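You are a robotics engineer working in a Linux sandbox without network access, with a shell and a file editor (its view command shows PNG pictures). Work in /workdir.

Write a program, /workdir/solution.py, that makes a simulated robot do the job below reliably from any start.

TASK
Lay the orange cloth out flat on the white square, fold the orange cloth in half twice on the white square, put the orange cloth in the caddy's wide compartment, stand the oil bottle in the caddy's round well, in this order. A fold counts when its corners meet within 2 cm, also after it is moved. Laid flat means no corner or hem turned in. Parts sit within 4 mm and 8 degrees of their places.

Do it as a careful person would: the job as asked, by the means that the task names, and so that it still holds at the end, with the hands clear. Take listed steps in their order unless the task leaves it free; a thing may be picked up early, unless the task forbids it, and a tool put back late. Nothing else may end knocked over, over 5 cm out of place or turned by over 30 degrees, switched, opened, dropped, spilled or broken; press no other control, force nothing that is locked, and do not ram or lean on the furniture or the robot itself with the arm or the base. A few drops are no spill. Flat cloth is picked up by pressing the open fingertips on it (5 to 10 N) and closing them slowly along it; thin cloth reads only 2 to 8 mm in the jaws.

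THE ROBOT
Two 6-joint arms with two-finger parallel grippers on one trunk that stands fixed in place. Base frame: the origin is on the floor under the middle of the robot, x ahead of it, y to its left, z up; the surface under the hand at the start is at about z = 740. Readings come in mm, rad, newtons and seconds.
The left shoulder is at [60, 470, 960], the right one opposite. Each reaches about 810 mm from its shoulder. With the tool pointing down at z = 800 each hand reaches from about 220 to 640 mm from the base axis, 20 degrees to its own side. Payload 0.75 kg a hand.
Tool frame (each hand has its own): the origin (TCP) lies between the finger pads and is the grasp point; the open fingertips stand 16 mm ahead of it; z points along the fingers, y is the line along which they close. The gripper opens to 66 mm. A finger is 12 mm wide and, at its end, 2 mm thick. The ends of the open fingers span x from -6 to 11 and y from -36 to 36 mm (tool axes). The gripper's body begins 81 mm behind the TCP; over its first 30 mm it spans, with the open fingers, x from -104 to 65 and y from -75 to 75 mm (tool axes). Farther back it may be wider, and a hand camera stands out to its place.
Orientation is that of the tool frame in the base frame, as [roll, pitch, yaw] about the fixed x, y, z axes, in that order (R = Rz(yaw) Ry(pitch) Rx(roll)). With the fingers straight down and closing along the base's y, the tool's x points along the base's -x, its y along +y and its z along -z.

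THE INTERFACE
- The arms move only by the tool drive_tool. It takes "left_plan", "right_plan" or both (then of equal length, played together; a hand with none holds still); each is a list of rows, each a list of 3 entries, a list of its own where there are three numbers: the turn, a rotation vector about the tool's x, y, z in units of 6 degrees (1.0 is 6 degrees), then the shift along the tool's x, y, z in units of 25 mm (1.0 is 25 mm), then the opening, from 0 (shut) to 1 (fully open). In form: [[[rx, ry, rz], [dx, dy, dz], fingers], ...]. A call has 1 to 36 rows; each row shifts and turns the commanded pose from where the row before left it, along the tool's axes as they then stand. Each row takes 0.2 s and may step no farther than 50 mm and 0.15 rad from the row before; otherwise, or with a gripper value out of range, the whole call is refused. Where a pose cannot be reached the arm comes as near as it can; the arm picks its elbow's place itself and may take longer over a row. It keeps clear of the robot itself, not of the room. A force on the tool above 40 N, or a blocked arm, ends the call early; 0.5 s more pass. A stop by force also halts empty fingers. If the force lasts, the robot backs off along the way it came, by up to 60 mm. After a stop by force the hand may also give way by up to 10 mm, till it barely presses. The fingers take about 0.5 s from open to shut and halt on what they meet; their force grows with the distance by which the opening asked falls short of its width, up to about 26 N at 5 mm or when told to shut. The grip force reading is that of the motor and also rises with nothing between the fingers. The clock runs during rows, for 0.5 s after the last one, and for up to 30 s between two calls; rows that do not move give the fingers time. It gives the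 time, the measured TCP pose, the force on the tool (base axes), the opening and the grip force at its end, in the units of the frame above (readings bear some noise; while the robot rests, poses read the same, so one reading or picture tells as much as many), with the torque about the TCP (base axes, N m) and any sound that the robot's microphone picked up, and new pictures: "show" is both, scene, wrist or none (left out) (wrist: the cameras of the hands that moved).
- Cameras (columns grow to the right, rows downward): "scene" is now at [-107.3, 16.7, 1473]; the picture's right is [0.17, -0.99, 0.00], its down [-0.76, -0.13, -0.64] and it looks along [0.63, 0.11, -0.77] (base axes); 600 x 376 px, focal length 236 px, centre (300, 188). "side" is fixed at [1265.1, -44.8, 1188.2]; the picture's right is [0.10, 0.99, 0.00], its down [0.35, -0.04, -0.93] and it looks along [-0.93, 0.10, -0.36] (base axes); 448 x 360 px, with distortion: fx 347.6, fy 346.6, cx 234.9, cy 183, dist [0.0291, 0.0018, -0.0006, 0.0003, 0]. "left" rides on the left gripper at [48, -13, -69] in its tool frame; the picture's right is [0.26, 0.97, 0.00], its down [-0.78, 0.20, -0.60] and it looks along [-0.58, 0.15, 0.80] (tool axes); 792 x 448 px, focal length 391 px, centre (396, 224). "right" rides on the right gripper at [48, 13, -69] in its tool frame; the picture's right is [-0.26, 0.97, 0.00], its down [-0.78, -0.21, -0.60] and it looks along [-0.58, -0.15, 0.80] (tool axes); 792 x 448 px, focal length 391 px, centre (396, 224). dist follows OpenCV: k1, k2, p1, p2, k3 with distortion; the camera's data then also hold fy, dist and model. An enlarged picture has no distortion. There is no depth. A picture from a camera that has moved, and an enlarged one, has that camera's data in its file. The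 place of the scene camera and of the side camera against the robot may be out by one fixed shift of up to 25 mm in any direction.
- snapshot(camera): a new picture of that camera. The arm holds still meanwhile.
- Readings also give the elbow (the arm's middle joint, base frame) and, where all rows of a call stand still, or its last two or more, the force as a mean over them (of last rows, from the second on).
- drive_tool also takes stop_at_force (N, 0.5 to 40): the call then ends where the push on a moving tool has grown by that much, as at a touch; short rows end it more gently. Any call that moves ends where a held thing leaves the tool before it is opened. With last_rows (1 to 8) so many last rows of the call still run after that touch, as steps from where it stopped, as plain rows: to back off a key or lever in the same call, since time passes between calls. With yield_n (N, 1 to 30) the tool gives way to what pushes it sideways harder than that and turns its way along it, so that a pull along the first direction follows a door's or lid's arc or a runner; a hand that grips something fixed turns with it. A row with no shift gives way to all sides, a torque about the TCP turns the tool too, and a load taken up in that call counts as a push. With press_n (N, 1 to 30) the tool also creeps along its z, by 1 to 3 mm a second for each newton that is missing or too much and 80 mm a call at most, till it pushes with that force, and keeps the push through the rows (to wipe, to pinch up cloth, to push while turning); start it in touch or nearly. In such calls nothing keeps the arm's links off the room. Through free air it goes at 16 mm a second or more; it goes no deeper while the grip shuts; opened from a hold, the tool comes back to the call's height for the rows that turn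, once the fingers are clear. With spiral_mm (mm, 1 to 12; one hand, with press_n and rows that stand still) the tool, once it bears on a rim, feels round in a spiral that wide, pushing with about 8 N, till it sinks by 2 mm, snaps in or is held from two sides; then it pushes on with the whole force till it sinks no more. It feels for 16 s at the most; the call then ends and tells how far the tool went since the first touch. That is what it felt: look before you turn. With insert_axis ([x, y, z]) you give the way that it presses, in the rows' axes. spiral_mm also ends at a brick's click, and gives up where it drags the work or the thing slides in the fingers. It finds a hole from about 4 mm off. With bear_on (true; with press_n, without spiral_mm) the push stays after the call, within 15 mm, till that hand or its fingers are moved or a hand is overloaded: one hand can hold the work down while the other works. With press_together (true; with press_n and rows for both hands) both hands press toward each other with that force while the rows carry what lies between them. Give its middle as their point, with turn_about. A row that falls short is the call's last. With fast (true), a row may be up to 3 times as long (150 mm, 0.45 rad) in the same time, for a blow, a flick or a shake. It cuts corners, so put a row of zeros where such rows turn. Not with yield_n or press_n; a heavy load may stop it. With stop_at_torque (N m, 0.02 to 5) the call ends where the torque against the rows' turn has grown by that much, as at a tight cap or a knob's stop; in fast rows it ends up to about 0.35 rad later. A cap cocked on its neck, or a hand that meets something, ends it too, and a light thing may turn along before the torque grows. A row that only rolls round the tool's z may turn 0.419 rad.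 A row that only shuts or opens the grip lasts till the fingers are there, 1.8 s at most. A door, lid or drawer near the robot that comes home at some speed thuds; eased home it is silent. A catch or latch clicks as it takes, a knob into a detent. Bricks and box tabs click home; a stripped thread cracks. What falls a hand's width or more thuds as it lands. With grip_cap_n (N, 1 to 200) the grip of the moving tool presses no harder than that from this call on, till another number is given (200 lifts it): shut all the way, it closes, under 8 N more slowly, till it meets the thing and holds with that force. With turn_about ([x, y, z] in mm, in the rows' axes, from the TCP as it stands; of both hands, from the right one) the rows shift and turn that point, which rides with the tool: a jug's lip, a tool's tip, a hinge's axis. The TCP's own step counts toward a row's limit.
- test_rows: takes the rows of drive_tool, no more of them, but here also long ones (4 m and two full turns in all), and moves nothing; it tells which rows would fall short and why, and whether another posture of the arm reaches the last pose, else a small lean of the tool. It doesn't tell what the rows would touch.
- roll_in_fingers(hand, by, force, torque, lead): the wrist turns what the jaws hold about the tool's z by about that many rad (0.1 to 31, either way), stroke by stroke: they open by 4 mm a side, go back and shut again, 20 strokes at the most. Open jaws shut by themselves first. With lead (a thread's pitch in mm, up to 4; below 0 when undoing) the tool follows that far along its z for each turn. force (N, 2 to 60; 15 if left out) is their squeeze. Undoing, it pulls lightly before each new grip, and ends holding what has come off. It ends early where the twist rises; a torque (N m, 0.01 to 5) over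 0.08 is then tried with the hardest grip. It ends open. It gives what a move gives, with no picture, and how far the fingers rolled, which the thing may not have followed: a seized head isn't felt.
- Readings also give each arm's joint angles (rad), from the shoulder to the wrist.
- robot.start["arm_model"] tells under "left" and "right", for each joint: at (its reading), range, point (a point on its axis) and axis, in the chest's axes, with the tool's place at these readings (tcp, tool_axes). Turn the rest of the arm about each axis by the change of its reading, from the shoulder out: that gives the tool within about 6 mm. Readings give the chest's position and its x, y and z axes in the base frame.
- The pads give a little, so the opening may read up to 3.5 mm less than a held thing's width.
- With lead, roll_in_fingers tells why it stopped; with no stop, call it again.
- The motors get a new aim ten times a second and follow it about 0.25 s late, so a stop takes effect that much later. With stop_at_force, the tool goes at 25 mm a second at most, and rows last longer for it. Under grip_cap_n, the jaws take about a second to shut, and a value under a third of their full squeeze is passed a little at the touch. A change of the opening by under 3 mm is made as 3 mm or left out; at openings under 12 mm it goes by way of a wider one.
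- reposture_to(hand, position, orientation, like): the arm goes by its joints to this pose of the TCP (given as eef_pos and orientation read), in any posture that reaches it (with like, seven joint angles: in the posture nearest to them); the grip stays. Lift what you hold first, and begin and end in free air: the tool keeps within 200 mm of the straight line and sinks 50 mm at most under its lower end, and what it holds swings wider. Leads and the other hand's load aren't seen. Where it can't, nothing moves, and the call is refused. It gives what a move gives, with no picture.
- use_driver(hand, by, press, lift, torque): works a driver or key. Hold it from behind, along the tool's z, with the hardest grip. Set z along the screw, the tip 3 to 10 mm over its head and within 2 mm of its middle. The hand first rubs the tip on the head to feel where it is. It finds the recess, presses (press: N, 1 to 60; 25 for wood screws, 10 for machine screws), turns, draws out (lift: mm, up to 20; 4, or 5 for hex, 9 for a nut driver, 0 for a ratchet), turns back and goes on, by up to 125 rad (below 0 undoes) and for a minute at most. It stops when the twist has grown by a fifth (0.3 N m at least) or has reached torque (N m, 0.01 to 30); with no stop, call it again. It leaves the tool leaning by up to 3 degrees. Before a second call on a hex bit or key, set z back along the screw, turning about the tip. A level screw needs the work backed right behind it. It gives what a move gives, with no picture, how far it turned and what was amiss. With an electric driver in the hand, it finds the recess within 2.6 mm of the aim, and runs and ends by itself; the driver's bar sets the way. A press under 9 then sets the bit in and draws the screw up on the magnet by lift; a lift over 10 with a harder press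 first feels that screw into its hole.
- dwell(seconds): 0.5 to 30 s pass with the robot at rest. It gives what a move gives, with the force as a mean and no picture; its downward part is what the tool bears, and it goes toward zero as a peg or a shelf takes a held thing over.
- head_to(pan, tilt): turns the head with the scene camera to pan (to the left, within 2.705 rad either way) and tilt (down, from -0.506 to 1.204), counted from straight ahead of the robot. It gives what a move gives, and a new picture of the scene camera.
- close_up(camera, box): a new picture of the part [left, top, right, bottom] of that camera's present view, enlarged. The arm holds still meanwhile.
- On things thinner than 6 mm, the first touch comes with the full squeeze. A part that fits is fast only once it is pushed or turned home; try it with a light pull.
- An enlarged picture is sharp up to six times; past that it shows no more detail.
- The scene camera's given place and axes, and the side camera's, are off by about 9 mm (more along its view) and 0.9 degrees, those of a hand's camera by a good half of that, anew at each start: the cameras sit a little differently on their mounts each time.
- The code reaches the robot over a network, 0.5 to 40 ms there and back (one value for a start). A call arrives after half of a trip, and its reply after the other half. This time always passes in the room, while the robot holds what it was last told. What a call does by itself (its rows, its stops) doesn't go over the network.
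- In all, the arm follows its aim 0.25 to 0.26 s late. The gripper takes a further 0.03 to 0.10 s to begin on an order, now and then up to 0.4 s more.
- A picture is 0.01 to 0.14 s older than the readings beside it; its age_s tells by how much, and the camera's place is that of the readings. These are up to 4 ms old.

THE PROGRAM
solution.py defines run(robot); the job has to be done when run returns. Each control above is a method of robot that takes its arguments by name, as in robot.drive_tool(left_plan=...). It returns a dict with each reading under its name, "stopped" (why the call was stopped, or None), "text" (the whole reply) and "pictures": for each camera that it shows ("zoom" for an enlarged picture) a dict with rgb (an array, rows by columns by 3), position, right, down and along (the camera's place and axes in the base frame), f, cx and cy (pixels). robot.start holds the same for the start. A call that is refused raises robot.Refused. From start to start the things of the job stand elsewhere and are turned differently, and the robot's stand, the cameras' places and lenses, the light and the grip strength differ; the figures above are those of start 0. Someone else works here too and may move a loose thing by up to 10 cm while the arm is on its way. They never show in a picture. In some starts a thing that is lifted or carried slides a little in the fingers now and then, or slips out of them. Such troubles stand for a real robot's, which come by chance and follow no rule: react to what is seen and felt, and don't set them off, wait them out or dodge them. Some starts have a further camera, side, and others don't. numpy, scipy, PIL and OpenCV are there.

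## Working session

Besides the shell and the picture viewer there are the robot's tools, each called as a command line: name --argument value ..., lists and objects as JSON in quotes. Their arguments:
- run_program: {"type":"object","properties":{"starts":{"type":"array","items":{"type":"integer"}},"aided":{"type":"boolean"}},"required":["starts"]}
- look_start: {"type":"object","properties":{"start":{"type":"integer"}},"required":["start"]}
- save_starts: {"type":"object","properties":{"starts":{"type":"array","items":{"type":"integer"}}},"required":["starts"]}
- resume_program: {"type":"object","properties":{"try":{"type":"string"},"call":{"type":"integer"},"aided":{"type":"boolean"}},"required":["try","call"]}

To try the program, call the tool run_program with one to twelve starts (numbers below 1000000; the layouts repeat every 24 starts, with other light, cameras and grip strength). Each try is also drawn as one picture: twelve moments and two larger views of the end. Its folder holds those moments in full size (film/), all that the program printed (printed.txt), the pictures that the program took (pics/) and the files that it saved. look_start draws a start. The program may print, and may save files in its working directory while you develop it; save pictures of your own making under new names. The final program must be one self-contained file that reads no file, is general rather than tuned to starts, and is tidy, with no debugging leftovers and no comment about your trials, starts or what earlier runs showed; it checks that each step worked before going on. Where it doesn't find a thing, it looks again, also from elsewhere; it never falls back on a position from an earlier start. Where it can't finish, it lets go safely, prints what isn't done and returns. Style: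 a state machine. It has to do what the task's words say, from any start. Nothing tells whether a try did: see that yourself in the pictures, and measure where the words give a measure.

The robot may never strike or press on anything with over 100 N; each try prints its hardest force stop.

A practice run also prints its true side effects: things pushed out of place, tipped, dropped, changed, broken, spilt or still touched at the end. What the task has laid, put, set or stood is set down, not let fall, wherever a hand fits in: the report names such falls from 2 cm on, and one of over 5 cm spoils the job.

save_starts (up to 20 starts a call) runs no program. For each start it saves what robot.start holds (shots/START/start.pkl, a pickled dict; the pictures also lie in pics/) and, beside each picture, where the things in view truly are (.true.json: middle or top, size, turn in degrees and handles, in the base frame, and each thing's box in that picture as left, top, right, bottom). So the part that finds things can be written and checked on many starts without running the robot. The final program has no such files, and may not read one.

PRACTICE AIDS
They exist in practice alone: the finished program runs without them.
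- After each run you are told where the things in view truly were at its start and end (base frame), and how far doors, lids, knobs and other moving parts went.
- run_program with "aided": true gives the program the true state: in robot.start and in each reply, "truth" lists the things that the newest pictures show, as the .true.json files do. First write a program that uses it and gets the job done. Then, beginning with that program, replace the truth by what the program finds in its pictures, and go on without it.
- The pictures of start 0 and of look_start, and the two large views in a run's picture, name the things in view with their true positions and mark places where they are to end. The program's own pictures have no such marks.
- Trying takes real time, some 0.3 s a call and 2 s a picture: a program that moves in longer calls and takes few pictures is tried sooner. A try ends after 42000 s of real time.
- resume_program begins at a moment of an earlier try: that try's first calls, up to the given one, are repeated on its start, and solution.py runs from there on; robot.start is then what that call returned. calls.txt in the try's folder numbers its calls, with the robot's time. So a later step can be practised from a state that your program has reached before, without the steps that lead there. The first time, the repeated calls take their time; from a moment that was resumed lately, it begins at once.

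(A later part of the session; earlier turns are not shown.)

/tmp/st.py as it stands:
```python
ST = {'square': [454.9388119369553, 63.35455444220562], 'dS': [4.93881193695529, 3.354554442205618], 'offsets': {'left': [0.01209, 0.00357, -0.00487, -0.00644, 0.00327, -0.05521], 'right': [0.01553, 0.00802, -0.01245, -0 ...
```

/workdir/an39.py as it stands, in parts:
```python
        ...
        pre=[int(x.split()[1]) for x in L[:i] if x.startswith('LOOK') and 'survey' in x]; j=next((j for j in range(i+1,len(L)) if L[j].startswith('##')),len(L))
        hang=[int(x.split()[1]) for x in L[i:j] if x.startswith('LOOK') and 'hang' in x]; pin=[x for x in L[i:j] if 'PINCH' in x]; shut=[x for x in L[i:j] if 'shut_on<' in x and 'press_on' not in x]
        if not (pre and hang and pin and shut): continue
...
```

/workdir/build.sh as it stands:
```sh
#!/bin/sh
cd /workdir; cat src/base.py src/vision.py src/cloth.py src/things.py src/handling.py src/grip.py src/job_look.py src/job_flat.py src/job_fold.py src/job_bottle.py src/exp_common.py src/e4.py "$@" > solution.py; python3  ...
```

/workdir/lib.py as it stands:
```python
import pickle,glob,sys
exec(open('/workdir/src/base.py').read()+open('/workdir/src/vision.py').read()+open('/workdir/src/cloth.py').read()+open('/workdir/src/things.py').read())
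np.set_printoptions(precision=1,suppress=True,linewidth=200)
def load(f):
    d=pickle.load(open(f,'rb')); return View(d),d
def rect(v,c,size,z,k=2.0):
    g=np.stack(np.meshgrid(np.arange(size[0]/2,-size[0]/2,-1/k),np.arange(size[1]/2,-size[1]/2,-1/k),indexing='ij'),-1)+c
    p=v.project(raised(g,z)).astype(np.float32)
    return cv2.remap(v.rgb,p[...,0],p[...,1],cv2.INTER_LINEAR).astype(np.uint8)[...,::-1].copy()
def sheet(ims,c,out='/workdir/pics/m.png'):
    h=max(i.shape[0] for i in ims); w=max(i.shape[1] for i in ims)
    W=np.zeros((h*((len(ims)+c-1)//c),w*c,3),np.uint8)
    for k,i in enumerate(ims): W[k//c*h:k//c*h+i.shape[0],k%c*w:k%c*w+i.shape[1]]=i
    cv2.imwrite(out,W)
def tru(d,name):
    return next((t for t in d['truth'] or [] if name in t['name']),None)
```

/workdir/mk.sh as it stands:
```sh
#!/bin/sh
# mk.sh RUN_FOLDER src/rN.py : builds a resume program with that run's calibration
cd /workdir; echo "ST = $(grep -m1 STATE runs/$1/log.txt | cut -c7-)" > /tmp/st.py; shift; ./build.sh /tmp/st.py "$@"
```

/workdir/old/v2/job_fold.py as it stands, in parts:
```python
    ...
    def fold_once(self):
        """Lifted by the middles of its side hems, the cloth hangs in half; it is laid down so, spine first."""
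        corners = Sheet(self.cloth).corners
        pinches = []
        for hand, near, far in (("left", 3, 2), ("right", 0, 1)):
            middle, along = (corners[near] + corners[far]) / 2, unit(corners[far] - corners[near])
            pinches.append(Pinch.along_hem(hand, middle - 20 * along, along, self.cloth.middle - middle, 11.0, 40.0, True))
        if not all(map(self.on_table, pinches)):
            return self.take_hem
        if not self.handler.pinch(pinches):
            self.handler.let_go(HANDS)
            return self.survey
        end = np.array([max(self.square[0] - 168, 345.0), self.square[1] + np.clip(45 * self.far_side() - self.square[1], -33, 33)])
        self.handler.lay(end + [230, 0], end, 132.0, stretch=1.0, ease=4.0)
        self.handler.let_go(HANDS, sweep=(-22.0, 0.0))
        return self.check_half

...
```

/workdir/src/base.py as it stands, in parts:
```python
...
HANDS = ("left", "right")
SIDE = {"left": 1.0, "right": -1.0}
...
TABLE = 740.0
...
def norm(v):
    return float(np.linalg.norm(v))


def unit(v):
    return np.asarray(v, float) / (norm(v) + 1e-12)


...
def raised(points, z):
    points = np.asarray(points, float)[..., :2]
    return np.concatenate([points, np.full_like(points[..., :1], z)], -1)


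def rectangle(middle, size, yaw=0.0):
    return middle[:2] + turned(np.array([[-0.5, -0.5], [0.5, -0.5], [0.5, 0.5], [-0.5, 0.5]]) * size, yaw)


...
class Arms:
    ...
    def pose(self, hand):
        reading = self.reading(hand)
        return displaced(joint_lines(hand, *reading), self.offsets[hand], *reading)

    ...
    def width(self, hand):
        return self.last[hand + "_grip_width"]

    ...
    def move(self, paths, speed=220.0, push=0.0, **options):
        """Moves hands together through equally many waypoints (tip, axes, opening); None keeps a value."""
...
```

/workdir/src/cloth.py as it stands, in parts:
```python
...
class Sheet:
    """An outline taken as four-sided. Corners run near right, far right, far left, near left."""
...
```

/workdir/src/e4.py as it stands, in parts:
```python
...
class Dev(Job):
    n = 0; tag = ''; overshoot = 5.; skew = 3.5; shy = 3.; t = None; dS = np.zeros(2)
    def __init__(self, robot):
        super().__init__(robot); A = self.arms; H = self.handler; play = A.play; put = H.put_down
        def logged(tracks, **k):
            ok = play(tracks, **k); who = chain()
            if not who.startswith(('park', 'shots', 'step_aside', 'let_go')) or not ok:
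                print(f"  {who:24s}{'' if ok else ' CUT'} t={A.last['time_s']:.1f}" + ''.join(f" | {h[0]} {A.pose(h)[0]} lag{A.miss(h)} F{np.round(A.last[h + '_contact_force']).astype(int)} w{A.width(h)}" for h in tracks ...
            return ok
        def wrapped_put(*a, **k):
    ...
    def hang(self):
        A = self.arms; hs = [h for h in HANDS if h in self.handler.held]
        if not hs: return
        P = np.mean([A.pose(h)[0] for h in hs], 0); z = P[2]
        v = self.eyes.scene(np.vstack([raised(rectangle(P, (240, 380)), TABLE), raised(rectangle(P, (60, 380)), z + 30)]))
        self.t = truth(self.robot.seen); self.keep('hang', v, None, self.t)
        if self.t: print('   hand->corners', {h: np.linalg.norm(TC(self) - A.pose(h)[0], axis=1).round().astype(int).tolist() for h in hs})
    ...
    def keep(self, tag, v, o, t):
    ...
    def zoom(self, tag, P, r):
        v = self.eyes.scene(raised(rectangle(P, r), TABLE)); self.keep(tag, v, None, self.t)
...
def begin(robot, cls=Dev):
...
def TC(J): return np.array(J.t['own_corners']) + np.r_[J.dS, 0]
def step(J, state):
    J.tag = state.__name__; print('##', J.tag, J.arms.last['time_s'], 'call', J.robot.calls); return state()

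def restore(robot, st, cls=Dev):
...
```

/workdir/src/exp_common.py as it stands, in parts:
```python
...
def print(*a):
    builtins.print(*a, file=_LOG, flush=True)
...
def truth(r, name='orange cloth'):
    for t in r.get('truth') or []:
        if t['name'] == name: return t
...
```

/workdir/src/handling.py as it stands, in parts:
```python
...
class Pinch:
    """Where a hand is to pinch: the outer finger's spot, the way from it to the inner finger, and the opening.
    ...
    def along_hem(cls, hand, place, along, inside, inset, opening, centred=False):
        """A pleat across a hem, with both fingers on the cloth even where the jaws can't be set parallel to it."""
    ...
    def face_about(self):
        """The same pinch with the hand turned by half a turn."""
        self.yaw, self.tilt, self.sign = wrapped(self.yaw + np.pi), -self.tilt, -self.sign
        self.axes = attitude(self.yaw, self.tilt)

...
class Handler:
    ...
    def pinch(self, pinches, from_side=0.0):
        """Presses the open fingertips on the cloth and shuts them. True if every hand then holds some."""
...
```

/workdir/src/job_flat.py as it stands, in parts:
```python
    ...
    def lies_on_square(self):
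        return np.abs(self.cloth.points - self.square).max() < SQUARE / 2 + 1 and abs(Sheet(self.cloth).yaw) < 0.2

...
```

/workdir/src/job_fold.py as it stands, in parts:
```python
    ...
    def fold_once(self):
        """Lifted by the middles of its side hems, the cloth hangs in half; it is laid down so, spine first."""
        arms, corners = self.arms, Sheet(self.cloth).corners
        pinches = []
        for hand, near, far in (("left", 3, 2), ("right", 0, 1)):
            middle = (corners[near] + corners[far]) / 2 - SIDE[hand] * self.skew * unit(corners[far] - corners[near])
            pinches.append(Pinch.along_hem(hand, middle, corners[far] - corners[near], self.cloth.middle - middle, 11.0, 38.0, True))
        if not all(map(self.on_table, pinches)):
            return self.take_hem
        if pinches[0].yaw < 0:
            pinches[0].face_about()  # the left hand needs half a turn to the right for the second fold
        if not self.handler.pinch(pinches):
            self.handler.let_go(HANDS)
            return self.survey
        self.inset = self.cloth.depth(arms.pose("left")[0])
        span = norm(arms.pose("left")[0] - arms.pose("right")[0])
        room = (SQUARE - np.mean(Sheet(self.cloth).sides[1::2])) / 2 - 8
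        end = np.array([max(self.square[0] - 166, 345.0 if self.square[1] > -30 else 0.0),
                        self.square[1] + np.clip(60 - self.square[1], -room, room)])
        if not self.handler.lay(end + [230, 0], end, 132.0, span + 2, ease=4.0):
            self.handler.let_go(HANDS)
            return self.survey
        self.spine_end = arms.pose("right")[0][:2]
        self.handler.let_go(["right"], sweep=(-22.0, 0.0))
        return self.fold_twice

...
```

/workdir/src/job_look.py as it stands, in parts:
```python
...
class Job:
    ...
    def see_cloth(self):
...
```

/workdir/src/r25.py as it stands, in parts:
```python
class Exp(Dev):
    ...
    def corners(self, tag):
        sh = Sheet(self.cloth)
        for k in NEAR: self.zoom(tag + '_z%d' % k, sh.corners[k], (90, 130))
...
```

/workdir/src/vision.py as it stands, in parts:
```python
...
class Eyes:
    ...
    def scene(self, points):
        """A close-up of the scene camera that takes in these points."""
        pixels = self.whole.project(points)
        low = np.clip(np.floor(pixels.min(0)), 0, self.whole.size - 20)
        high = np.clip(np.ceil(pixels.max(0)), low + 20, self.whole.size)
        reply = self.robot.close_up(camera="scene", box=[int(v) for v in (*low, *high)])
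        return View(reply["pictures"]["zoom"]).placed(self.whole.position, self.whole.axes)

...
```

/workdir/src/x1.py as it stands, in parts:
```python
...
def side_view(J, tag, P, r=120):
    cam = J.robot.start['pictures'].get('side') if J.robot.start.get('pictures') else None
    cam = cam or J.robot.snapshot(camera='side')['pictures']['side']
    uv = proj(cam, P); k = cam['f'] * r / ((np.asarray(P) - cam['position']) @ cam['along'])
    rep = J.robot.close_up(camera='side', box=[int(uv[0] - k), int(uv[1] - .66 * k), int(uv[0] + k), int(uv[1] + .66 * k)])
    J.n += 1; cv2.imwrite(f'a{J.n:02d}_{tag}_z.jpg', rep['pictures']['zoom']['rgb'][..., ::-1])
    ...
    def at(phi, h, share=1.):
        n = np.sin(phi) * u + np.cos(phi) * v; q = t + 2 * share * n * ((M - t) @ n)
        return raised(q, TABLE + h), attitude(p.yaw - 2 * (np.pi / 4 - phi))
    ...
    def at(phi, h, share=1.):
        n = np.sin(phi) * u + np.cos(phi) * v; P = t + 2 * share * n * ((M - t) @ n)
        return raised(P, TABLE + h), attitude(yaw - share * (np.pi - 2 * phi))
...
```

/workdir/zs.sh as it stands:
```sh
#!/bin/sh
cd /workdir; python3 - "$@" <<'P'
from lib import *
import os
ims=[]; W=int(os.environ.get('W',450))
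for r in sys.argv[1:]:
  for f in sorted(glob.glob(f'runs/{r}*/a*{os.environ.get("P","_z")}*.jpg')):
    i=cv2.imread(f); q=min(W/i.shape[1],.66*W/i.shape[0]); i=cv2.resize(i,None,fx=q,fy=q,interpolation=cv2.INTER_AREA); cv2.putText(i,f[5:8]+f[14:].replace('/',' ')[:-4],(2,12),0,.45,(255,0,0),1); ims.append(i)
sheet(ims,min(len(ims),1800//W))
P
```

View /workdir/pics/m.png

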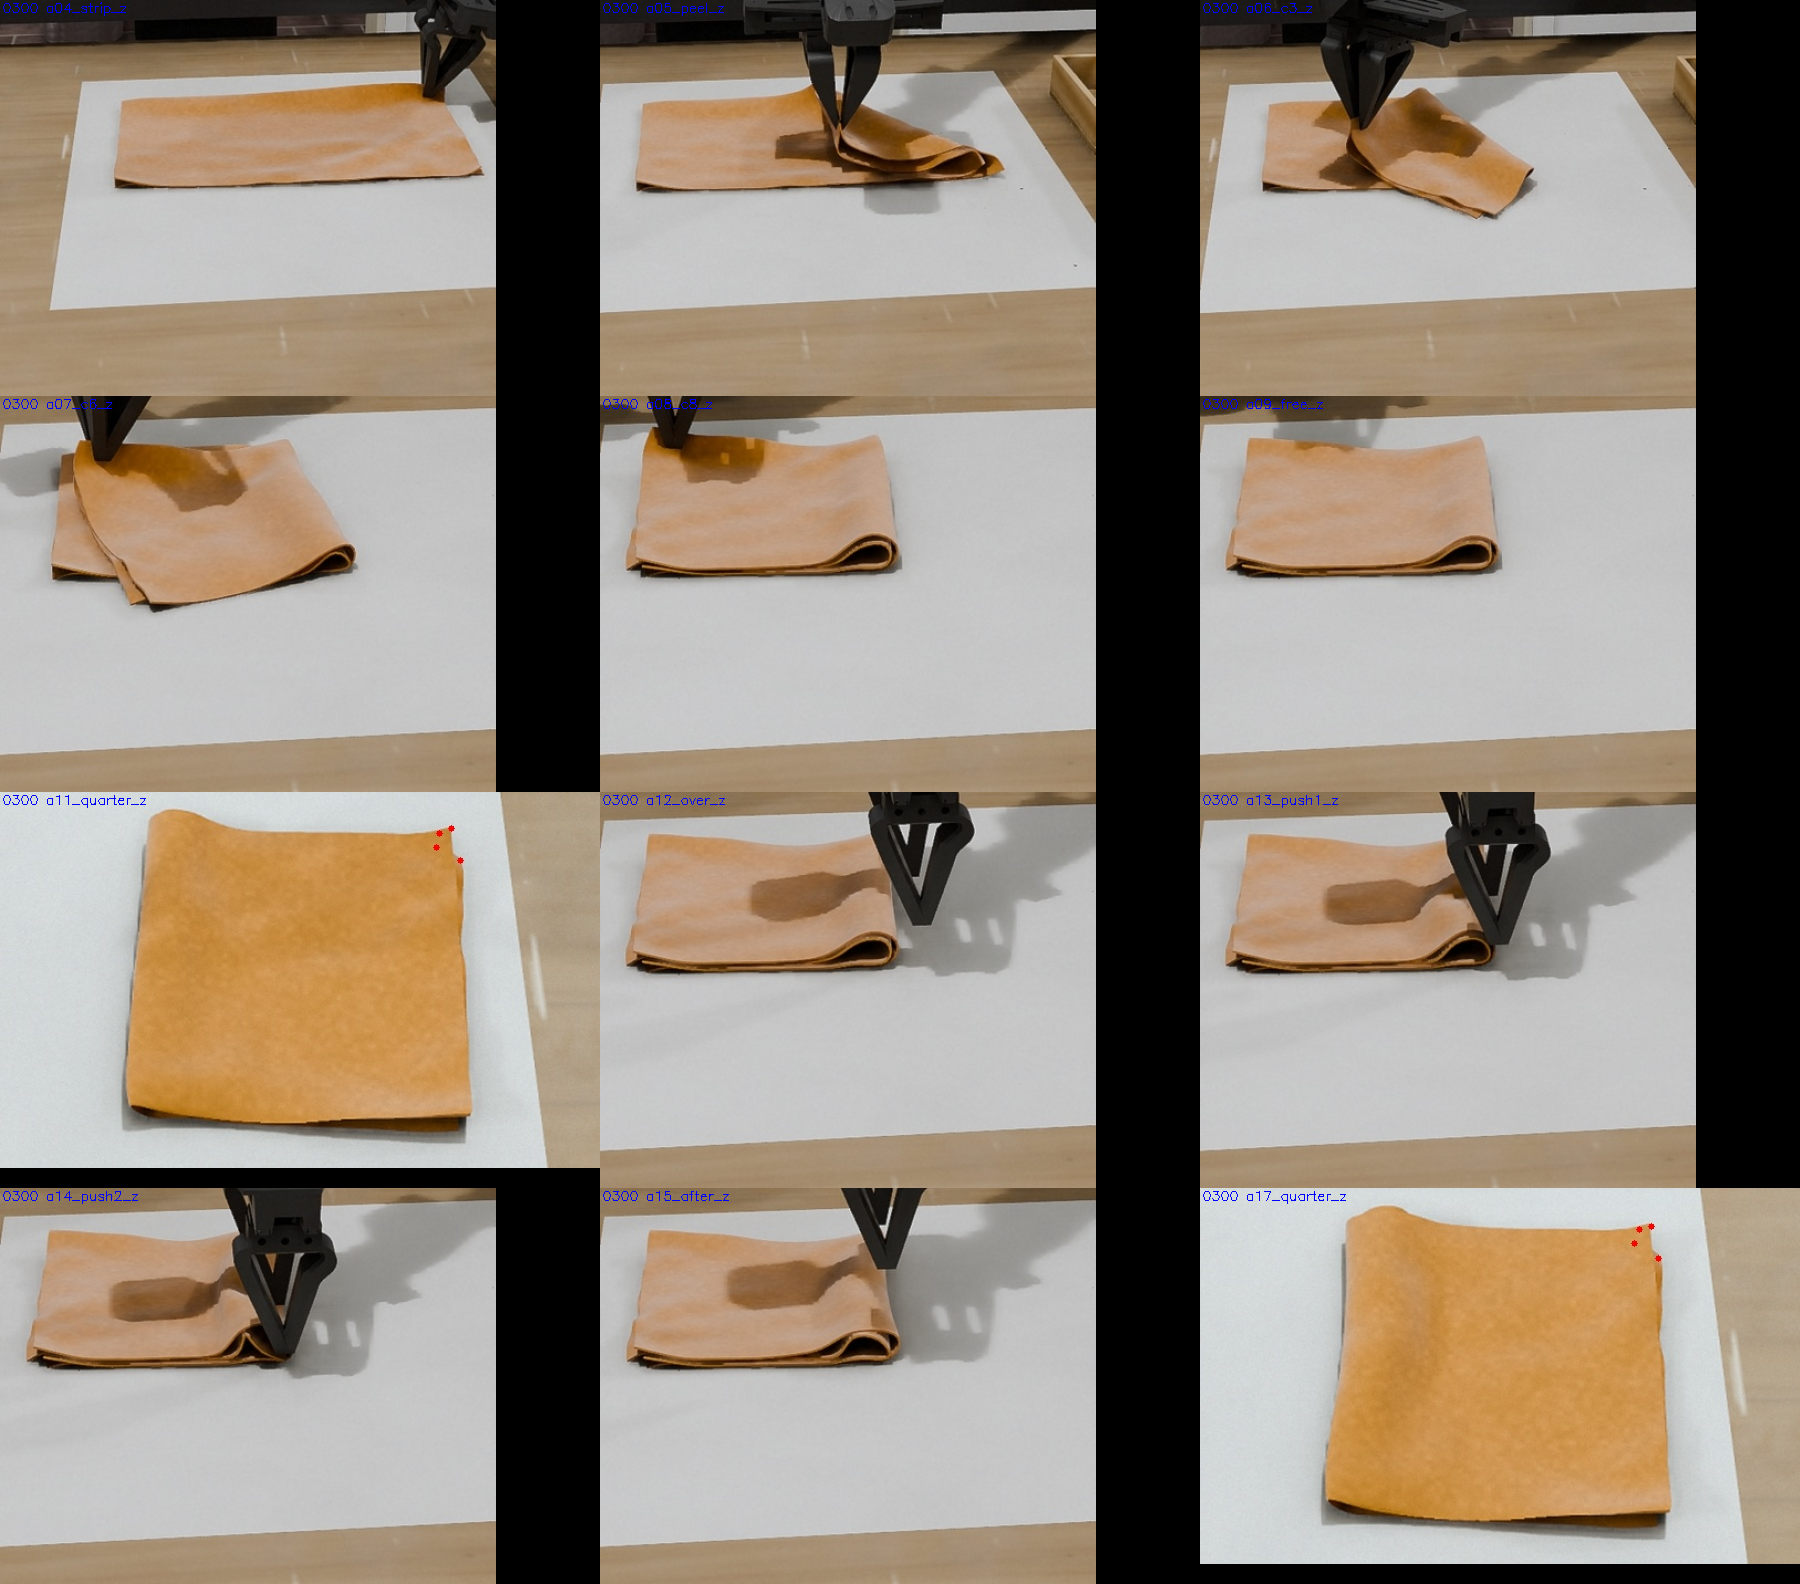

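```bash
cd /workdir
python3 an39.py 015 018 021 025 028 029 030
```

```text
Traceback (most recent call last):
  File "/workdir/an39.py", line 8, in <module>
    pre=[int(x.split()[1]) for x in L[:i] if x.startswith('LOOK') and 'survey' in x]; j=next((j for j in range(i+1,len(L)) if L[j].startswith('##')),len(L))
         ~~~^^^^^^^^^^^^^^
ValueError: invalid literal for int() with base 10: 'survey'
```

```bash
cd /workdir; grep -l "^LOOK survey" runs/*/log.txt | head; sed -i "s/x.startswith('LOOK') and 'survey' in x/re.match(r'LOOK \\\\d+ survey',x)/; s/x.startswith('LOOK') and 'hang' in x/re.match(r'LOOK \\\\d+ hang',x)/" an39.py; python3 an39.py 015 018 021 025 028 029 030
```

```text
runs/008_start0/log.txt
runs/008_start1/log.txt
runs/008_start10/log.txt
runs/008_start11/log.txt
runs/008_start13/log.txt
runs/008_start2/log.txt
runs/008_start3/log.txt
runs/008_start4/log.txt
runs/008_start5/log.txt
runs/008_start6/log.txt
018:0 n1 | l L314(307) plan+4 got+3 dz+2 pleat35 w2.9 -1.56 | r L314(301) plan-2 got-7 dz-8 pleat42 w2.9 1.54 
018:0 n1 | l L293(285) plan-1 got+1 dz-0 pleat50 w2.1 -1.56 | r L293(279) plan+8 got+6 dz+4 pleat38 w2.3 1.55 
018:11 n1 | l L293(274) plan-10 got-7 dz-8 pleat51 w2.8 -1.53 | r L293(280) plan+2 got+2 dz+1 pleat40 w2.2 1.60 
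018:13 n1 | l L314(289) plan+11 got+10 dz+10 pleat48 w2.6 -1.56 | r L314(309) plan+7 got+1 dz+1 pleat37 w2.6 1.58 
018:15 n1 | l L293(277) plan+1 got+11 dz+12 pleat43 w2.7 -1.49 | r L293(293) plan-1 got-1 dz-2 pleat31 w2.7 1.61 
018:18 n1 | l L293(287) plan+0 got+2 dz+3 pleat22 w2.4 -1.50 | r L293(286) plan-0 got+2 dz+2 pleat27 w2.6 1.62 
018:2 n1 | l L293(274) plan+7 got+9 dz+8 pleat56 w2.2 -1.56 | r L293(269) plan+12 got+11 dz+11 pleat54 w2.9 1.60 
018:4 n1 | l L293(264) plan-11 got-13 dz-14 pleat51 w2.2 -1.55 | r L293(262) plan+11 got+7 dz+7 pleat53 w2.8 1.58 
018:8 n1 | l L314(315) plan+2 got+1 dz+0 pleat36 w2.6 -1.59 | r L314(311) plan+1 got-1 dz-1 pleat25 w3.0 1.55 
028:12 n1 | l L314(312) plan+3 got+1 dz+0 pleat30 w2.6 1.57  | r L314(315) plan-4 got+2 dz+3 pleat25 w2.3 1.57 
028:14 n1 | l L314(301) plan-4 got-7 dz-7 pleat42 w2.8 1.59  | r L314(317) plan-1 got+3 dz+2 pleat30 w2.8 1.58 
028:16 n1 | l L293(291) plan-1 got-2 dz-2 pleat37 w2.2 1.55  | r L293(294) plan-0 got+1 dz+2 pleat40 w2.2 1.61 
028:6 n1 | l L293(292) plan+2 got+1 dz+2 pleat31 w2.9 1.51  | r L293(295) plan-4 got-7 dz-8 pleat41 w2.2 1.54 
028:7 n1 | l L293(289) plan-3 got-1 dz-2 pleat33 w2.6 1.61  | r L293(298) plan+0 got-0 dz+0 pleat33 w2.3 1.64 
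028:8 n1 | l L293(284) plan+5 got+2 dz+2 pleat36 w2.0 1.52  | r L293(281) plan-1 got-0 dz+0 pleat37 w2.3 1.56 
029:0 n1 | l L314(304) plan-6 got-12 dz-14 pleat37 w2.9 1.55  | r L314(311) plan+4 got-1 dz-2 pleat30 w2.9 1.56 
030:0 n1 | l L314(304) plan-3 got+3 dz+2 pleat34 w2.7 1.55  | r L314(311) plan+1 got-2 dz-2 pleat26 w2.9 1.56 
```

```bash
cd /workdir; cat > src/r27.py <<'E'
def run(robot):
    J = restore(robot, ST); A, H = J.arms, J.handler
    J.tag = 'survey'; J.see_cloth(); corners = Sheet(J.cloth).corners; C0 = TC(J); ps = []
    for hand, near, far in (("left", 3, 2), ("right", 0, 1)):
        middle = (corners[near] + corners[far]) / 2 + OFF[hand] * unit(corners[far] - corners[near])
        ps.append(Pinch.along_hem(hand, middle, corners[far] - corners[near], J.cloth.middle - middle, INSET, OPEN, True))
    if ps[0].yaw < 0: ps[0].face_about()
    H.pinch(ps); at = {h: A.pose(h)[0] for h in HANDS}; side_view(J, 'shut', at['left'] * .5 + at['right'] * .5, 190)
    v = J.eyes.scene(raised(rectangle(J.cloth.middle, (380, 380)), TABLE)); J.t = truth(J.robot.seen); C1 = TC(J); J.keep('shut_z', v, None, J.t)
    A.move({h: [(raised(at[h], TABLE + 45),), (raised(at[h], TABLE + 175),)] for h in HANDS}); J.hang(); C = TC(J); s = f'RES open {OPEN} inset {INSET}'
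    for hand in HANDS:
        ks = np.argsort(-SIDE[hand] * C0[:, 1])[:2]; ks = ks[np.argsort(C0[ks, 0])]; d = np.linalg.norm(C[ks] - A.pose(hand)[0], axis=1)
        s += ' | %s off%+.0f at%+.1f drawn%s got%+.1f dz%+.1f sum%.0f w%.1f' % (hand[0], OFF[hand], at[hand][0] - corners[[3, 2] if hand == 'left' else [0, 1], 0].mean(), (C1 - C0)[ks, 0], (d[0] - d[1]) / 2, (C[ks[1], 2] - C[ks[0], 2]) / 2, d.sum(), A.width(hand))
    print(s); builtins.print(s)
E
v(){ echo "OPEN=$1; INSET=$2; OFF=dict(left=$3, right=$4)" > /tmp/v.py; ./mk.sh 018_start0 src/x1.py /tmp/v.py src/r27.py; }; declare -f v > v.sh; v 54 11 -5 5
```

```text
(no output)
```

resume_program --try "029_start0" --call 90 --aided true

```text
start 0: the program ran to its end; ended at 145 s after 16 calls; force stops 0; side effects: ck cloth is still touched; picture: runs/031_start0/film.png
truly, at the start (base frame, mm): orange cloth middle [434.0, -340.0, 761.0], its own corners [[487.0, -353.0, 741.0], [456.0, -250.0, 741.0], [454.0, -362.0, 773.0], [384.0, -446.0, 742.0]], 22% lying open; white square top [450.0, 60.0, 740.0], turned -90.0 degrees; caddy's wide compartment top [425.0, 390.0, 746.0], turned -90.0 degrees; brown oil bottle middle [402.0, 564.0, 797.0], turned -81.0 degrees; wooden care caddy middle [450.0, 390.0, 760.0], turned -90.0 degrees
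truly, at the end (base frame, mm): orange cloth middle [437.0, 49.0, 848.0], its own corners [[482.0, -98.0, 792.0], [444.0, 185.0, 771.0], [434.0, 211.0, 797.0], [452.0, -79.0, 760.0]], 10% lying open; white square top [450.0, 60.0, 740.0], turned -90.0 degrees; caddy's wide compartment top [425.0, 390.0, 746.0], turned -90.0 degrees; brown oil bottle middle [402.0, 564.0, 797.0], turned -81.0 degrees; wooden care caddy middle [450.0, 390.0, 760.0], turned -90.0 degrees
RES open 54 inset 11 | l off-5 at-4.4 drawn[ 26. -19.] got-11.4 dz-13.0 sum264 w2.5 | r off+5 at+7.1 drawn[  9. -20.] got+12.5 dz+15.5 sum287 w2.3
```

```bash
cd /workdir; . ./v.sh; v 54 11 5 -5
```

```text
(no output)
```

resume_program --try "029_start0" --call 90 --aided true

```text
start 0: the program ran to its end; ended at 144 s after 15 calls; force stops 0; side effects: ck cloth is still touched; picture: runs/032_start0/film.png
truly, at the start (base frame, mm): orange cloth middle [434.0, -340.0, 761.0], its own corners [[487.0, -353.0, 741.0], [456.0, -250.0, 741.0], [454.0, -362.0, 773.0], [384.0, -446.0, 742.0]], 22% lying open; white square top [450.0, 60.0, 740.0], turned -90.0 degrees; caddy's wide compartment top [425.0, 390.0, 746.0], turned -90.0 degrees; brown oil bottle middle [402.0, 564.0, 797.0], turned -81.0 degrees; wooden care caddy middle [450.0, 390.0, 760.0], turned -90.0 degrees
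truly, at the end (base frame, mm): orange cloth middle [434.0, 44.0, 853.0], its own corners [[431.0, -104.0, 783.0], [455.0, 190.0, 784.0], [445.0, 188.0, 780.0], [421.0, -102.0, 790.0]], 12% lying open; white square top [450.0, 60.0, 740.0], turned -90.0 degrees; caddy's wide compartment top [425.0, 390.0, 746.0], turned -90.0 degrees; brown oil bottle middle [402.0, 564.0, 797.0], turned -81.0 degrees; wooden care caddy middle [450.0, 390.0, 760.0], turned -90.0 degrees
RES open 54 inset 11 | l off+5 at+4.5 drawn[ 24. -23.] got+1.6 dz+2.0 sum262 w3.6 | r off-5 at-5.2 drawn[ 24. -32.] got-3.5 dz-3.5 sum260 w2.7
```

```bash
cd /workdir; W=600 ./zs.sh 031 032; grep -h "shut_on<" runs/03[12]*/log.txt | cut -c1-200
```

```text
  shut_on<pinch            t=143.4 | l [438.  184.6 741.3] lag[-0.6 -0.7  1.3] F[-4  3 11] w4.4 | r [446.6 -82.9 741.6] lag[ 0.  -0.2  1.3] F[-5 -4 11] w4.8
  shut_on<pinch            t=142.7 | l [446.8 183.3 741.5] lag[-1.3 -1.4  1.3] F[-3  2 10] w4.2 | r [434.3 -80.7 741.5] lag[-1.3  0.9  0.7] F[ 5  5 14] w4.9
```

View /workdir/pics/m.png

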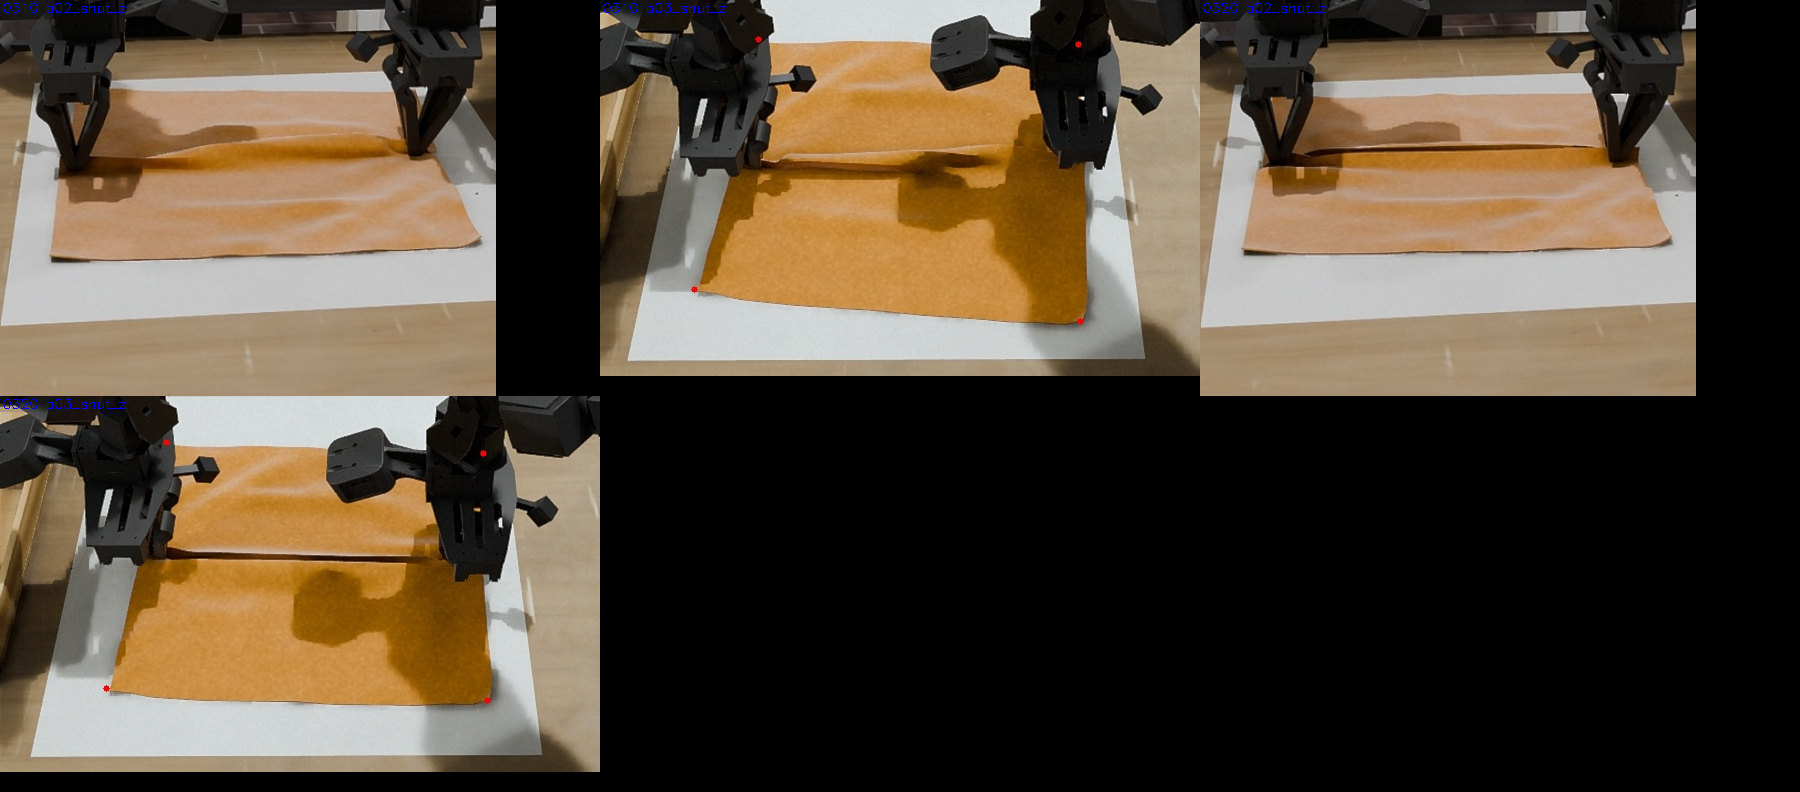

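```bash
cd /workdir
mkdir -p old/v6; cp src/*.py old/v6/
python3 - <<'P'
import re
def sub(f,a,b):
    s=open(f).read(); assert a in s,(f,a); open(f,'w').write(s.replace(a,b,1))
sub('src/job_fold.py',' - SIDE[hand] * self.skew * unit(corners[far] - corners[near])','')
sub('src/job_fold.py','11.0, 38.0, True','11.0, 40.0, True')
sub('src/job_flat.py','abs(Sheet(self.cloth).yaw) < 0.2','abs(Sheet(self.cloth).yaw) < 0.13')
sub('src/e4.py','overshoot = 5.; skew = 3.5; shy = 3.','overshoot = 1.; shy = 2.')
P
cat > src/r28.py <<'E'
def rel(J, tag):
    if not J.t or not hasattr(J, 'ids'): return
    C = TC(J); print('REL', tag, {n: (C[k] - C[J.ids['Br']]).round().astype(int).tolist() for n, k in J.ids.items() if n != 'Br'}, 'max', int(max(norm(C[i] - C[j]) for i in range(4) for j in range(i))))
class Exp(Dev):
    def fold_once(self):
        C = TC(self); r = np.argsort(C[:, 1])[:2]; l = np.argsort(C[:, 1])[2:]; r = r[np.argsort(C[r, 0])]; l = l[np.argsort(C[l, 0])]
        self.ids = dict(Br=r[0], Tr=r[1], Tl=l[1], Bl=l[0]); return super().fold_once()
    def spread(self):
        super().spread(); rel(self, self.tag)
    def fold_twice(self):
        self.tag = 'check_half'; return super().fold_twice()
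    def check_quarter(self):
        s = super().check_quarter()
        if self.cloth is not None:
            sh = Sheet(self.cloth); self.zoom('quarter_z', sh.middle, (200, 230))
        return s
def run(robot):
    J = begin(robot, Exp); A = J.arms; state = J.survey if getattr(robot, "flat", False) else J.take_tip
    while state and (A.last['time_s'] < 400 or J.done[0]):
        state = step(J, state)
    print('END', state, A.last['time_s'], J.done)
E
./build.sh src/r28.py; timeout 500 python3 sur/mock.py 1 flat 2>&1 | tail -5; grep "^##\|END\|REL" sur/out1/log.txt | tail -20
```

```text
done 1 80.30000000000048 35
## find_square 0 call 2
## survey 1.9 call 4
## smooth_corners 3.800000000000001 call 7
## survey 19.399999999999977 call 15
## uncurl_corners 21.099999999999973 call 18
## survey 29.09999999999995 call 22
## fold_once 33.19999999999995 call 25
## fold_twice 48.00000000000011 call 34
REL check_half {'Tr': [22, -45, 1], 'Tl': [21, 257, 1], 'Bl': [3, 253, 1]} max 302
## check_quarter 59.300000000000246 call 39
REL check_quarter {'Tr': [26, -27, 0], 'Tl': [0, -11, 6], 'Bl': [-3, 7, 2]} max 44
## take_spine 63.6000000000003 call 43
## stow_cloth 70.50000000000037 call 47
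## check_stowed 78.00000000000045 call 51
REL check_stowed {'Tr': [29, 28, 0], 'Tl': [-7, 16, 6], 'Bl': [7, 50, 2]} max 50
## take_bottle 80.30000000000048 call 53
## take_bottle 80.30000000000048 call 54
END None 80.30000000000048 [True, True, True, False]
```

run_program --starts '[24,25,26,27,28,29,32,34,35,37,39,44]' --aided true

```text
start 24: the program ran to its end; ended at 404 s after 256 calls; force stops 0; side effects: ck cloth is still touched; picture: runs/033_start24/film.png
truly, at the start (base frame, mm): orange cloth middle [434.0, -340.0, 761.0], its own corners [[487.0, -353.0, 741.0], [456.0, -250.0, 741.0], [454.0, -362.0, 773.0], [384.0, -446.0, 742.0]], 22% lying open; white square top [450.0, 60.0, 740.0], turned -90.0 degrees; caddy's wide compartment top [425.0, 390.0, 746.0], turned -90.0 degrees; brown oil bottle middle [402.0, 564.0, 797.0], turned -81.0 degrees; wooden care caddy middle [450.0, 390.0, 760.0], turned -90.0 degrees
truly, at the end (base frame, mm): orange cloth middle [560.0, 7.0, 746.0], its own corners [[613.0, 209.0, 757.0], [427.0, 33.0, 750.0], [601.0, -138.0, 746.0], [457.0, -33.0, 753.0]], 48% lying open; white square top [450.0, 60.0, 740.0], turned -90.0 degrees; caddy's wide compartment top [425.0, 390.0, 746.0], turned -90.0 degrees; brown oil bottle middle [402.0, 564.0, 797.0], turned -81.0 degrees; wooden care caddy middle [450.0, 390.0, 760.0], turned -90.0 degrees

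start 25: the program ran to its end; ended at 279 s after 174 calls; force stops 0; side effects: none; picture: runs/033_start25/film.png
truly, at the start (base frame, mm): orange cloth middle [444.0, -402.0, 762.0], its own corners [[485.0, -389.0, 741.0], [419.0, -309.0, 741.0], [492.0, -358.0, 742.0], [392.0, -520.0, 743.0]], 21% lying open; white square top [500.0, 10.0, 740.0], turned -90.0 degrees; caddy's wide compartment top [475.0, 340.0, 746.0], turned -90.0 degrees; brown oil bottle middle [453.0, 483.0, 797.0], turned -90.0 degrees; wooden care caddy middle [500.0, 340.0, 760.0], turned -90.0 degrees
truly, at the end (base frame, mm): orange cloth middle [471.0, 350.0, 750.0], its own corners [[529.0, 268.0, 747.0], [532.0, 266.0, 748.0], [537.0, 270.0, 756.0], [545.0, 290.0, 763.0]], 28% lying open; white square top [500.0, 10.0, 740.0], turned -90.0 degrees; caddy's wide compartment top [476.0, 340.0, 746.0], turned -90.0 degrees; brown oil bottle middle [603.0, 341.0, 803.0], turned -105.0 degrees

start 26: the program ran to its end; ended at 296 s after 184 calls; force stops 0; side effects: none; picture: runs/033_start26/film.png
truly, at the start (base frame, mm): orange cloth middle [557.0, -337.0, 762.0], its own corners [[597.0, -345.0, 741.0], [550.0, -238.0, 741.0], [620.0, -320.0, 768.0], [531.0, -443.0, 741.0]], 19% lying open; white square top [550.0, 60.0, 740.0], turned -90.0 degrees; caddy's wide compartment top [525.0, 390.0, 746.0], turned -90.0 degrees; brown oil bottle middle [515.0, 556.0, 797.0], turned -88.0 degrees
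truly, at the end (base frame, mm): orange cloth middle [516.0, 410.0, 751.0], its own corners [[595.0, 348.0, 748.0], [589.0, 332.0, 747.0], [590.0, 339.0, 751.0], [561.0, 395.0, 749.0]], 27% lying open; white square top [550.0, 60.0, 740.0], turned -90.0 degrees; caddy's wide compartment top [525.0, 390.0, 746.0], turned -90.0 degrees; brown oil bottle middle [652.0, 391.0, 803.0], turned -106.0 degrees

start 27: the program ran to its end; ended at 217 s after 137 calls; force stops 0; side effects: none; picture: runs/033_start27/film.png
truly, at the start (base frame, mm): orange cloth middle [542.0, -361.0, 761.0], its own corners [[589.0, -368.0, 741.0], [554.0, -260.0, 742.0], [608.0, -356.0, 768.0], [467.0, -448.0, 741.0]], 19% lying open; white square top [500.0, 10.0, 740.0], turned -90.0 degrees; caddy's wide compartment top [475.0, 340.0, 746.0], turned -90.0 degrees; brown oil bottle middle [486.0, 499.0, 797.0], turned -95.0 degrees
truly, at the end (base frame, mm): orange cloth middle [464.0, 348.0, 750.0], its own corners [[528.0, 266.0, 748.0], [525.0, 266.0, 747.0], [544.0, 286.0, 750.0], [524.0, 265.0, 755.0]], 28% lying open; white square top [500.0, 10.0, 740.0], turned -90.0 degrees; caddy's wide compartment top [475.0, 340.0, 746.0], turned -90.0 degrees; brown oil bottle middle [602.0, 339.0, 803.0], turned -113.0 degrees

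start 28: the program ran to its end; ended at 270 s after 169 calls; force stops 0; side effects: none; picture: runs/033_start28/film.png
truly, at the start (base frame, mm): orange cloth middle [479.0, -332.0, 763.0], its own corners [[532.0, -323.0, 741.0], [464.0, -260.0, 741.0], [529.0, -320.0, 780.0], [444.0, -459.0, 741.0]], 20% lying open; white square top [450.0, 10.0, 740.0], turned -90.0 degrees; caddy's wide compartment top [425.0, 340.0, 746.0], turned -90.0 degrees; brown oil bottle middle [432.0, 479.0, 797.0], turned -87.0 degrees; wooden care caddy middle [450.0, 340.0, 760.0], turned -90.0 degrees
truly, at the end (base frame, mm): orange cloth middle [418.0, 343.0, 750.0], its own corners [[474.0, 257.0, 760.0], [482.0, 281.0, 770.0], [475.0, 257.0, 747.0], [472.0, 259.0, 758.0]], 27% lying open; white square top [450.0, 10.0, 740.0], turned -90.0 degrees; caddy's wide compartment top [425.0, 340.0, 746.0], turned -90.0 degrees; brown oil bottle middle [552.0, 339.0, 803.0], turned -106.0 degrees; wooden care caddy middle [450.0, 340.0, 760.0], turned -90.0 degrees

start 29: the program ran to its end; ended at 313 s after 192 calls; force stops 0; side effects: none; picture: runs/033_start29/film.png
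truly, at the start (base frame, mm): orange cloth middle [518.0, -290.0, 761.0], its own corners [[554.0, -300.0, 741.0], [523.0, -195.0, 744.0], [572.0, -290.0, 769.0], [472.0, -413.0, 741.0]], 21% lying open; white square top [500.0, 110.0, 740.0], turned -90.0 degrees; caddy's wide compartment top [475.0, 440.0, 746.0], turned -90.0 degrees; brown oil bottle middle [514.0, 602.0, 797.0], turned -68.0 degrees; wooden care caddy middle [500.0, 440.0, 760.0], turned -90.0 degrees
truly, at the end (base frame, mm): orange cloth middle [471.0, 462.0, 750.0], its own corners [[522.0, 377.0, 748.0], [526.0, 379.0, 747.0], [556.0, 404.0, 749.0], [554.0, 402.0, 747.0]], 28% lying open; white square top [500.0, 110.0, 740.0], turned -90.0 degrees; caddy's wide compartment top [475.0, 440.0, 746.0], turned -90.0 degrees; brown oil bottle middle [603.0, 440.0, 803.0], turned -87.0 degrees; wooden care caddy middle [500.0, 440.0, 760.0], turned -90.0 degrees

start 32: the program ran to its end; ended at 391 s after 247 calls; force stops 0; side effects: none; picture: runs/033_start32/film.png
truly, at the start (base frame, mm): orange cloth middle [425.0, -413.0, 761.0], its own corners [[472.0, -408.0, 741.0], [423.0, -323.0, 741.0], [482.0, -367.0, 764.0], [349.0, -492.0, 742.0]], 20% lying open; white square top [400.0, 10.0, 740.0], turned -90.0 degrees; caddy's wide compartment top [375.0, 340.0, 746.0], turned -90.0 degrees; brown oil bottle middle [348.0, 506.0, 797.0], turned -120.0 degrees; wooden care caddy middle [400.0, 340.0, 760.0], turned -90.0 degrees
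truly, at the end (base frame, mm): orange cloth middle [361.0, 349.0, 750.0], its own corners [[426.0, 269.0, 749.0], [426.0, 270.0, 747.0], [434.0, 282.0, 759.0], [411.0, 270.0, 750.0]], 26% lying open; white square top [400.0, 10.0, 740.0], turned -90.0 degrees; caddy's wide compartment top [370.0, 341.0, 746.0], turned -90.0 degrees; brown oil bottle middle [498.0, 342.0, 803.0], turned -140.0 degrees; wooden care caddy middle [395.0, 341.0, 760.0], turned -90.0 degrees

start 34: the program ran to its end; ended at 442 s after 271 calls; force stops 0; side effects: ck oil on the floor; picture: runs/033_start34/film.png
truly, at the start (base frame, mm): orange cloth middle [535.0, -362.0, 762.0], its own corners [[576.0, -358.0, 741.0], [517.0, -273.0, 741.0], [608.0, -326.0, 783.0], [471.0, -487.0, 741.0]], 22% lying open; white square top [600.0, 10.0, 740.0], turned -90.0 degrees; caddy's wide compartment top [575.0, 340.0, 746.0], turned -90.0 degrees; brown oil bottle middle [597.0, 520.0, 797.0], turned -93.0 degrees
truly, at the end (base frame, mm): orange cloth middle [566.0, 350.0, 750.0], its own corners [[634.0, 271.0, 761.0], [639.0, 279.0, 747.0], [636.0, 276.0, 747.0], [638.0, 305.0, 765.0]], 26% lying open; white square top [600.0, 10.0, 740.0], turned -90.0 degrees; caddy's wide compartment top [575.0, 334.0, 746.0], turned -91.0 degrees; brown oil bottle middle [1189.0, 382.0, 20.0], turned -103.0 degrees

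start 35: the program ran to its end; ended at 413 s after 273 calls; force stops 0; side effects: ck cloth is still touched; picture: runs/033_start35/film.png
truly, at the start (base frame, mm): orange cloth middle [500.0, -407.0, 759.0], its own corners [[553.0, -402.0, 741.0], [499.0, -300.0, 741.0], [449.0, -411.0, 776.0], [479.0, -518.0, 741.0]], 26% lying open; white square top [500.0, -90.0, 740.0], turned -90.0 degrees; caddy's wide compartment top [475.0, 240.0, 746.0], turned -90.0 degrees; brown oil bottle middle [464.0, 423.0, 797.0], turned -123.0 degrees; wooden care caddy middle [500.0, 240.0, 760.0], turned -90.0 degrees
truly, at the end (base frame, mm): orange cloth middle [555.0, -114.0, 746.0], its own corners [[578.0, 62.0, 764.0], [425.0, -113.0, 741.0], [599.0, -296.0, 758.0], [477.0, -109.0, 759.0]], 47% lying open; white square top [500.0, -90.0, 740.0], turned -90.0 degrees; caddy's wide compartment top [475.0, 240.0, 746.0], turned -90.0 degrees; brown oil bottle middle [464.0, 423.0, 797.0], turned -123.0 degrees; wooden care caddy middle [500.0, 240.0, 760.0], turned -90.0 degrees; cutlery insert leaflet middle [731.0, -30.0, 558.0], turned -90.0 degrees

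start 37: the program ran to its end; ended at 306 s after 193 calls; force stops 0; side effects: none; picture: runs/033_start37/film.png
truly, at the start (base frame, mm): orange cloth middle [493.0, -355.0, 760.0], its own corners [[526.0, -351.0, 741.0], [468.0, -251.0, 741.0], [531.0, -281.0, 757.0], [457.0, -427.0, 773.0]], 24% lying open; white square top [550.0, 10.0, 740.0], turned -90.0 degrees; caddy's wide compartment top [525.0, 340.0, 746.0], turned -90.0 degrees; brown oil bottle middle [532.0, 502.0, 797.0], turned -74.0 degrees
truly, at the end (base frame, mm): orange cloth middle [518.0, 354.0, 750.0], its own corners [[591.0, 278.0, 747.0], [591.0, 305.0, 763.0], [585.0, 276.0, 757.0], [595.0, 282.0, 748.0]], 26% lying open; white square top [550.0, 10.0, 740.0], turned -90.0 degrees; caddy's wide compartment top [524.0, 340.0, 746.0], turned -90.0 degrees; brown oil bottle middle [651.0, 340.0, 803.0], turned -91.0 degrees

start 39: the program ran to its end; ended at 282 s after 173 calls; force stops 0; side effects: none; picture: runs/033_start39/film.png
truly, at the start (base frame, mm): orange cloth middle [441.0, -340.0, 759.0], its own corners [[483.0, -342.0, 741.0], [428.0, -242.0, 741.0], [504.0, -328.0, 779.0], [363.0, -446.0, 741.0]], 21% lying open; white square top [400.0, 10.0, 740.0], turned -90.0 degrees; caddy's wide compartment top [375.0, 340.0, 746.0], turned -90.0 degrees; brown oil bottle middle [386.0, 507.0, 797.0], turned -117.0 degrees; wooden care caddy middle [400.0, 340.0, 760.0], turned -90.0 degrees
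truly, at the end (base frame, mm): orange cloth middle [370.0, 354.0, 751.0], its own corners [[443.0, 265.0, 748.0], [454.0, 305.0, 748.0], [432.0, 292.0, 759.0], [442.0, 285.0, 747.0]], 29% lying open; white square top [400.0, 10.0, 740.0], turned -90.0 degrees; caddy's wide compartment top [375.0, 340.0, 746.0], turned -90.0 degrees; brown oil bottle middle [503.0, 340.0, 803.0], turned -141.0 degrees; wooden care caddy middle [400.0, 340.0, 760.0], turned -90.0 degrees

start 44: the program ran to its end; ended at 402 s after 252 calls; force stops 0; side effects: none; picture: runs/033_start44/film.png
truly, at the start (base frame, mm): orange cloth middle [537.0, -344.0, 764.0], its own corners [[583.0, -349.0, 741.0], [553.0, -247.0, 741.0], [600.0, -309.0, 781.0], [504.0, -446.0, 741.0]], 20% lying open; white square top [550.0, 60.0, 740.0], turned -90.0 degrees; caddy's wide compartment top [525.0, 390.0, 746.0], turned -90.0 degrees; brown oil bottle middle [501.0, 539.0, 797.0], turned -88.0 degrees; wooden care caddy middle [550.0, 390.0, 760.0], turned -90.0 degrees
truly, at the end (base frame, mm): orange cloth middle [448.0, 27.0, 742.0], its own corners [[307.0, -113.0, 760.0], [581.0, -134.0, 741.0], [600.0, 176.0, 741.0], [318.0, 172.0, 749.0]], 98% lying open; white square top [550.0, 60.0, 740.0], turned -90.0 degrees; caddy's wide compartment top [525.0, 390.0, 746.0], turned -90.0 degrees; brown oil bottle middle [501.0, 539.0, 797.0], turned -88.0 degrees; wooden care caddy middle [550.0, 390.0, 760.0], turned -90.0 degrees
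```

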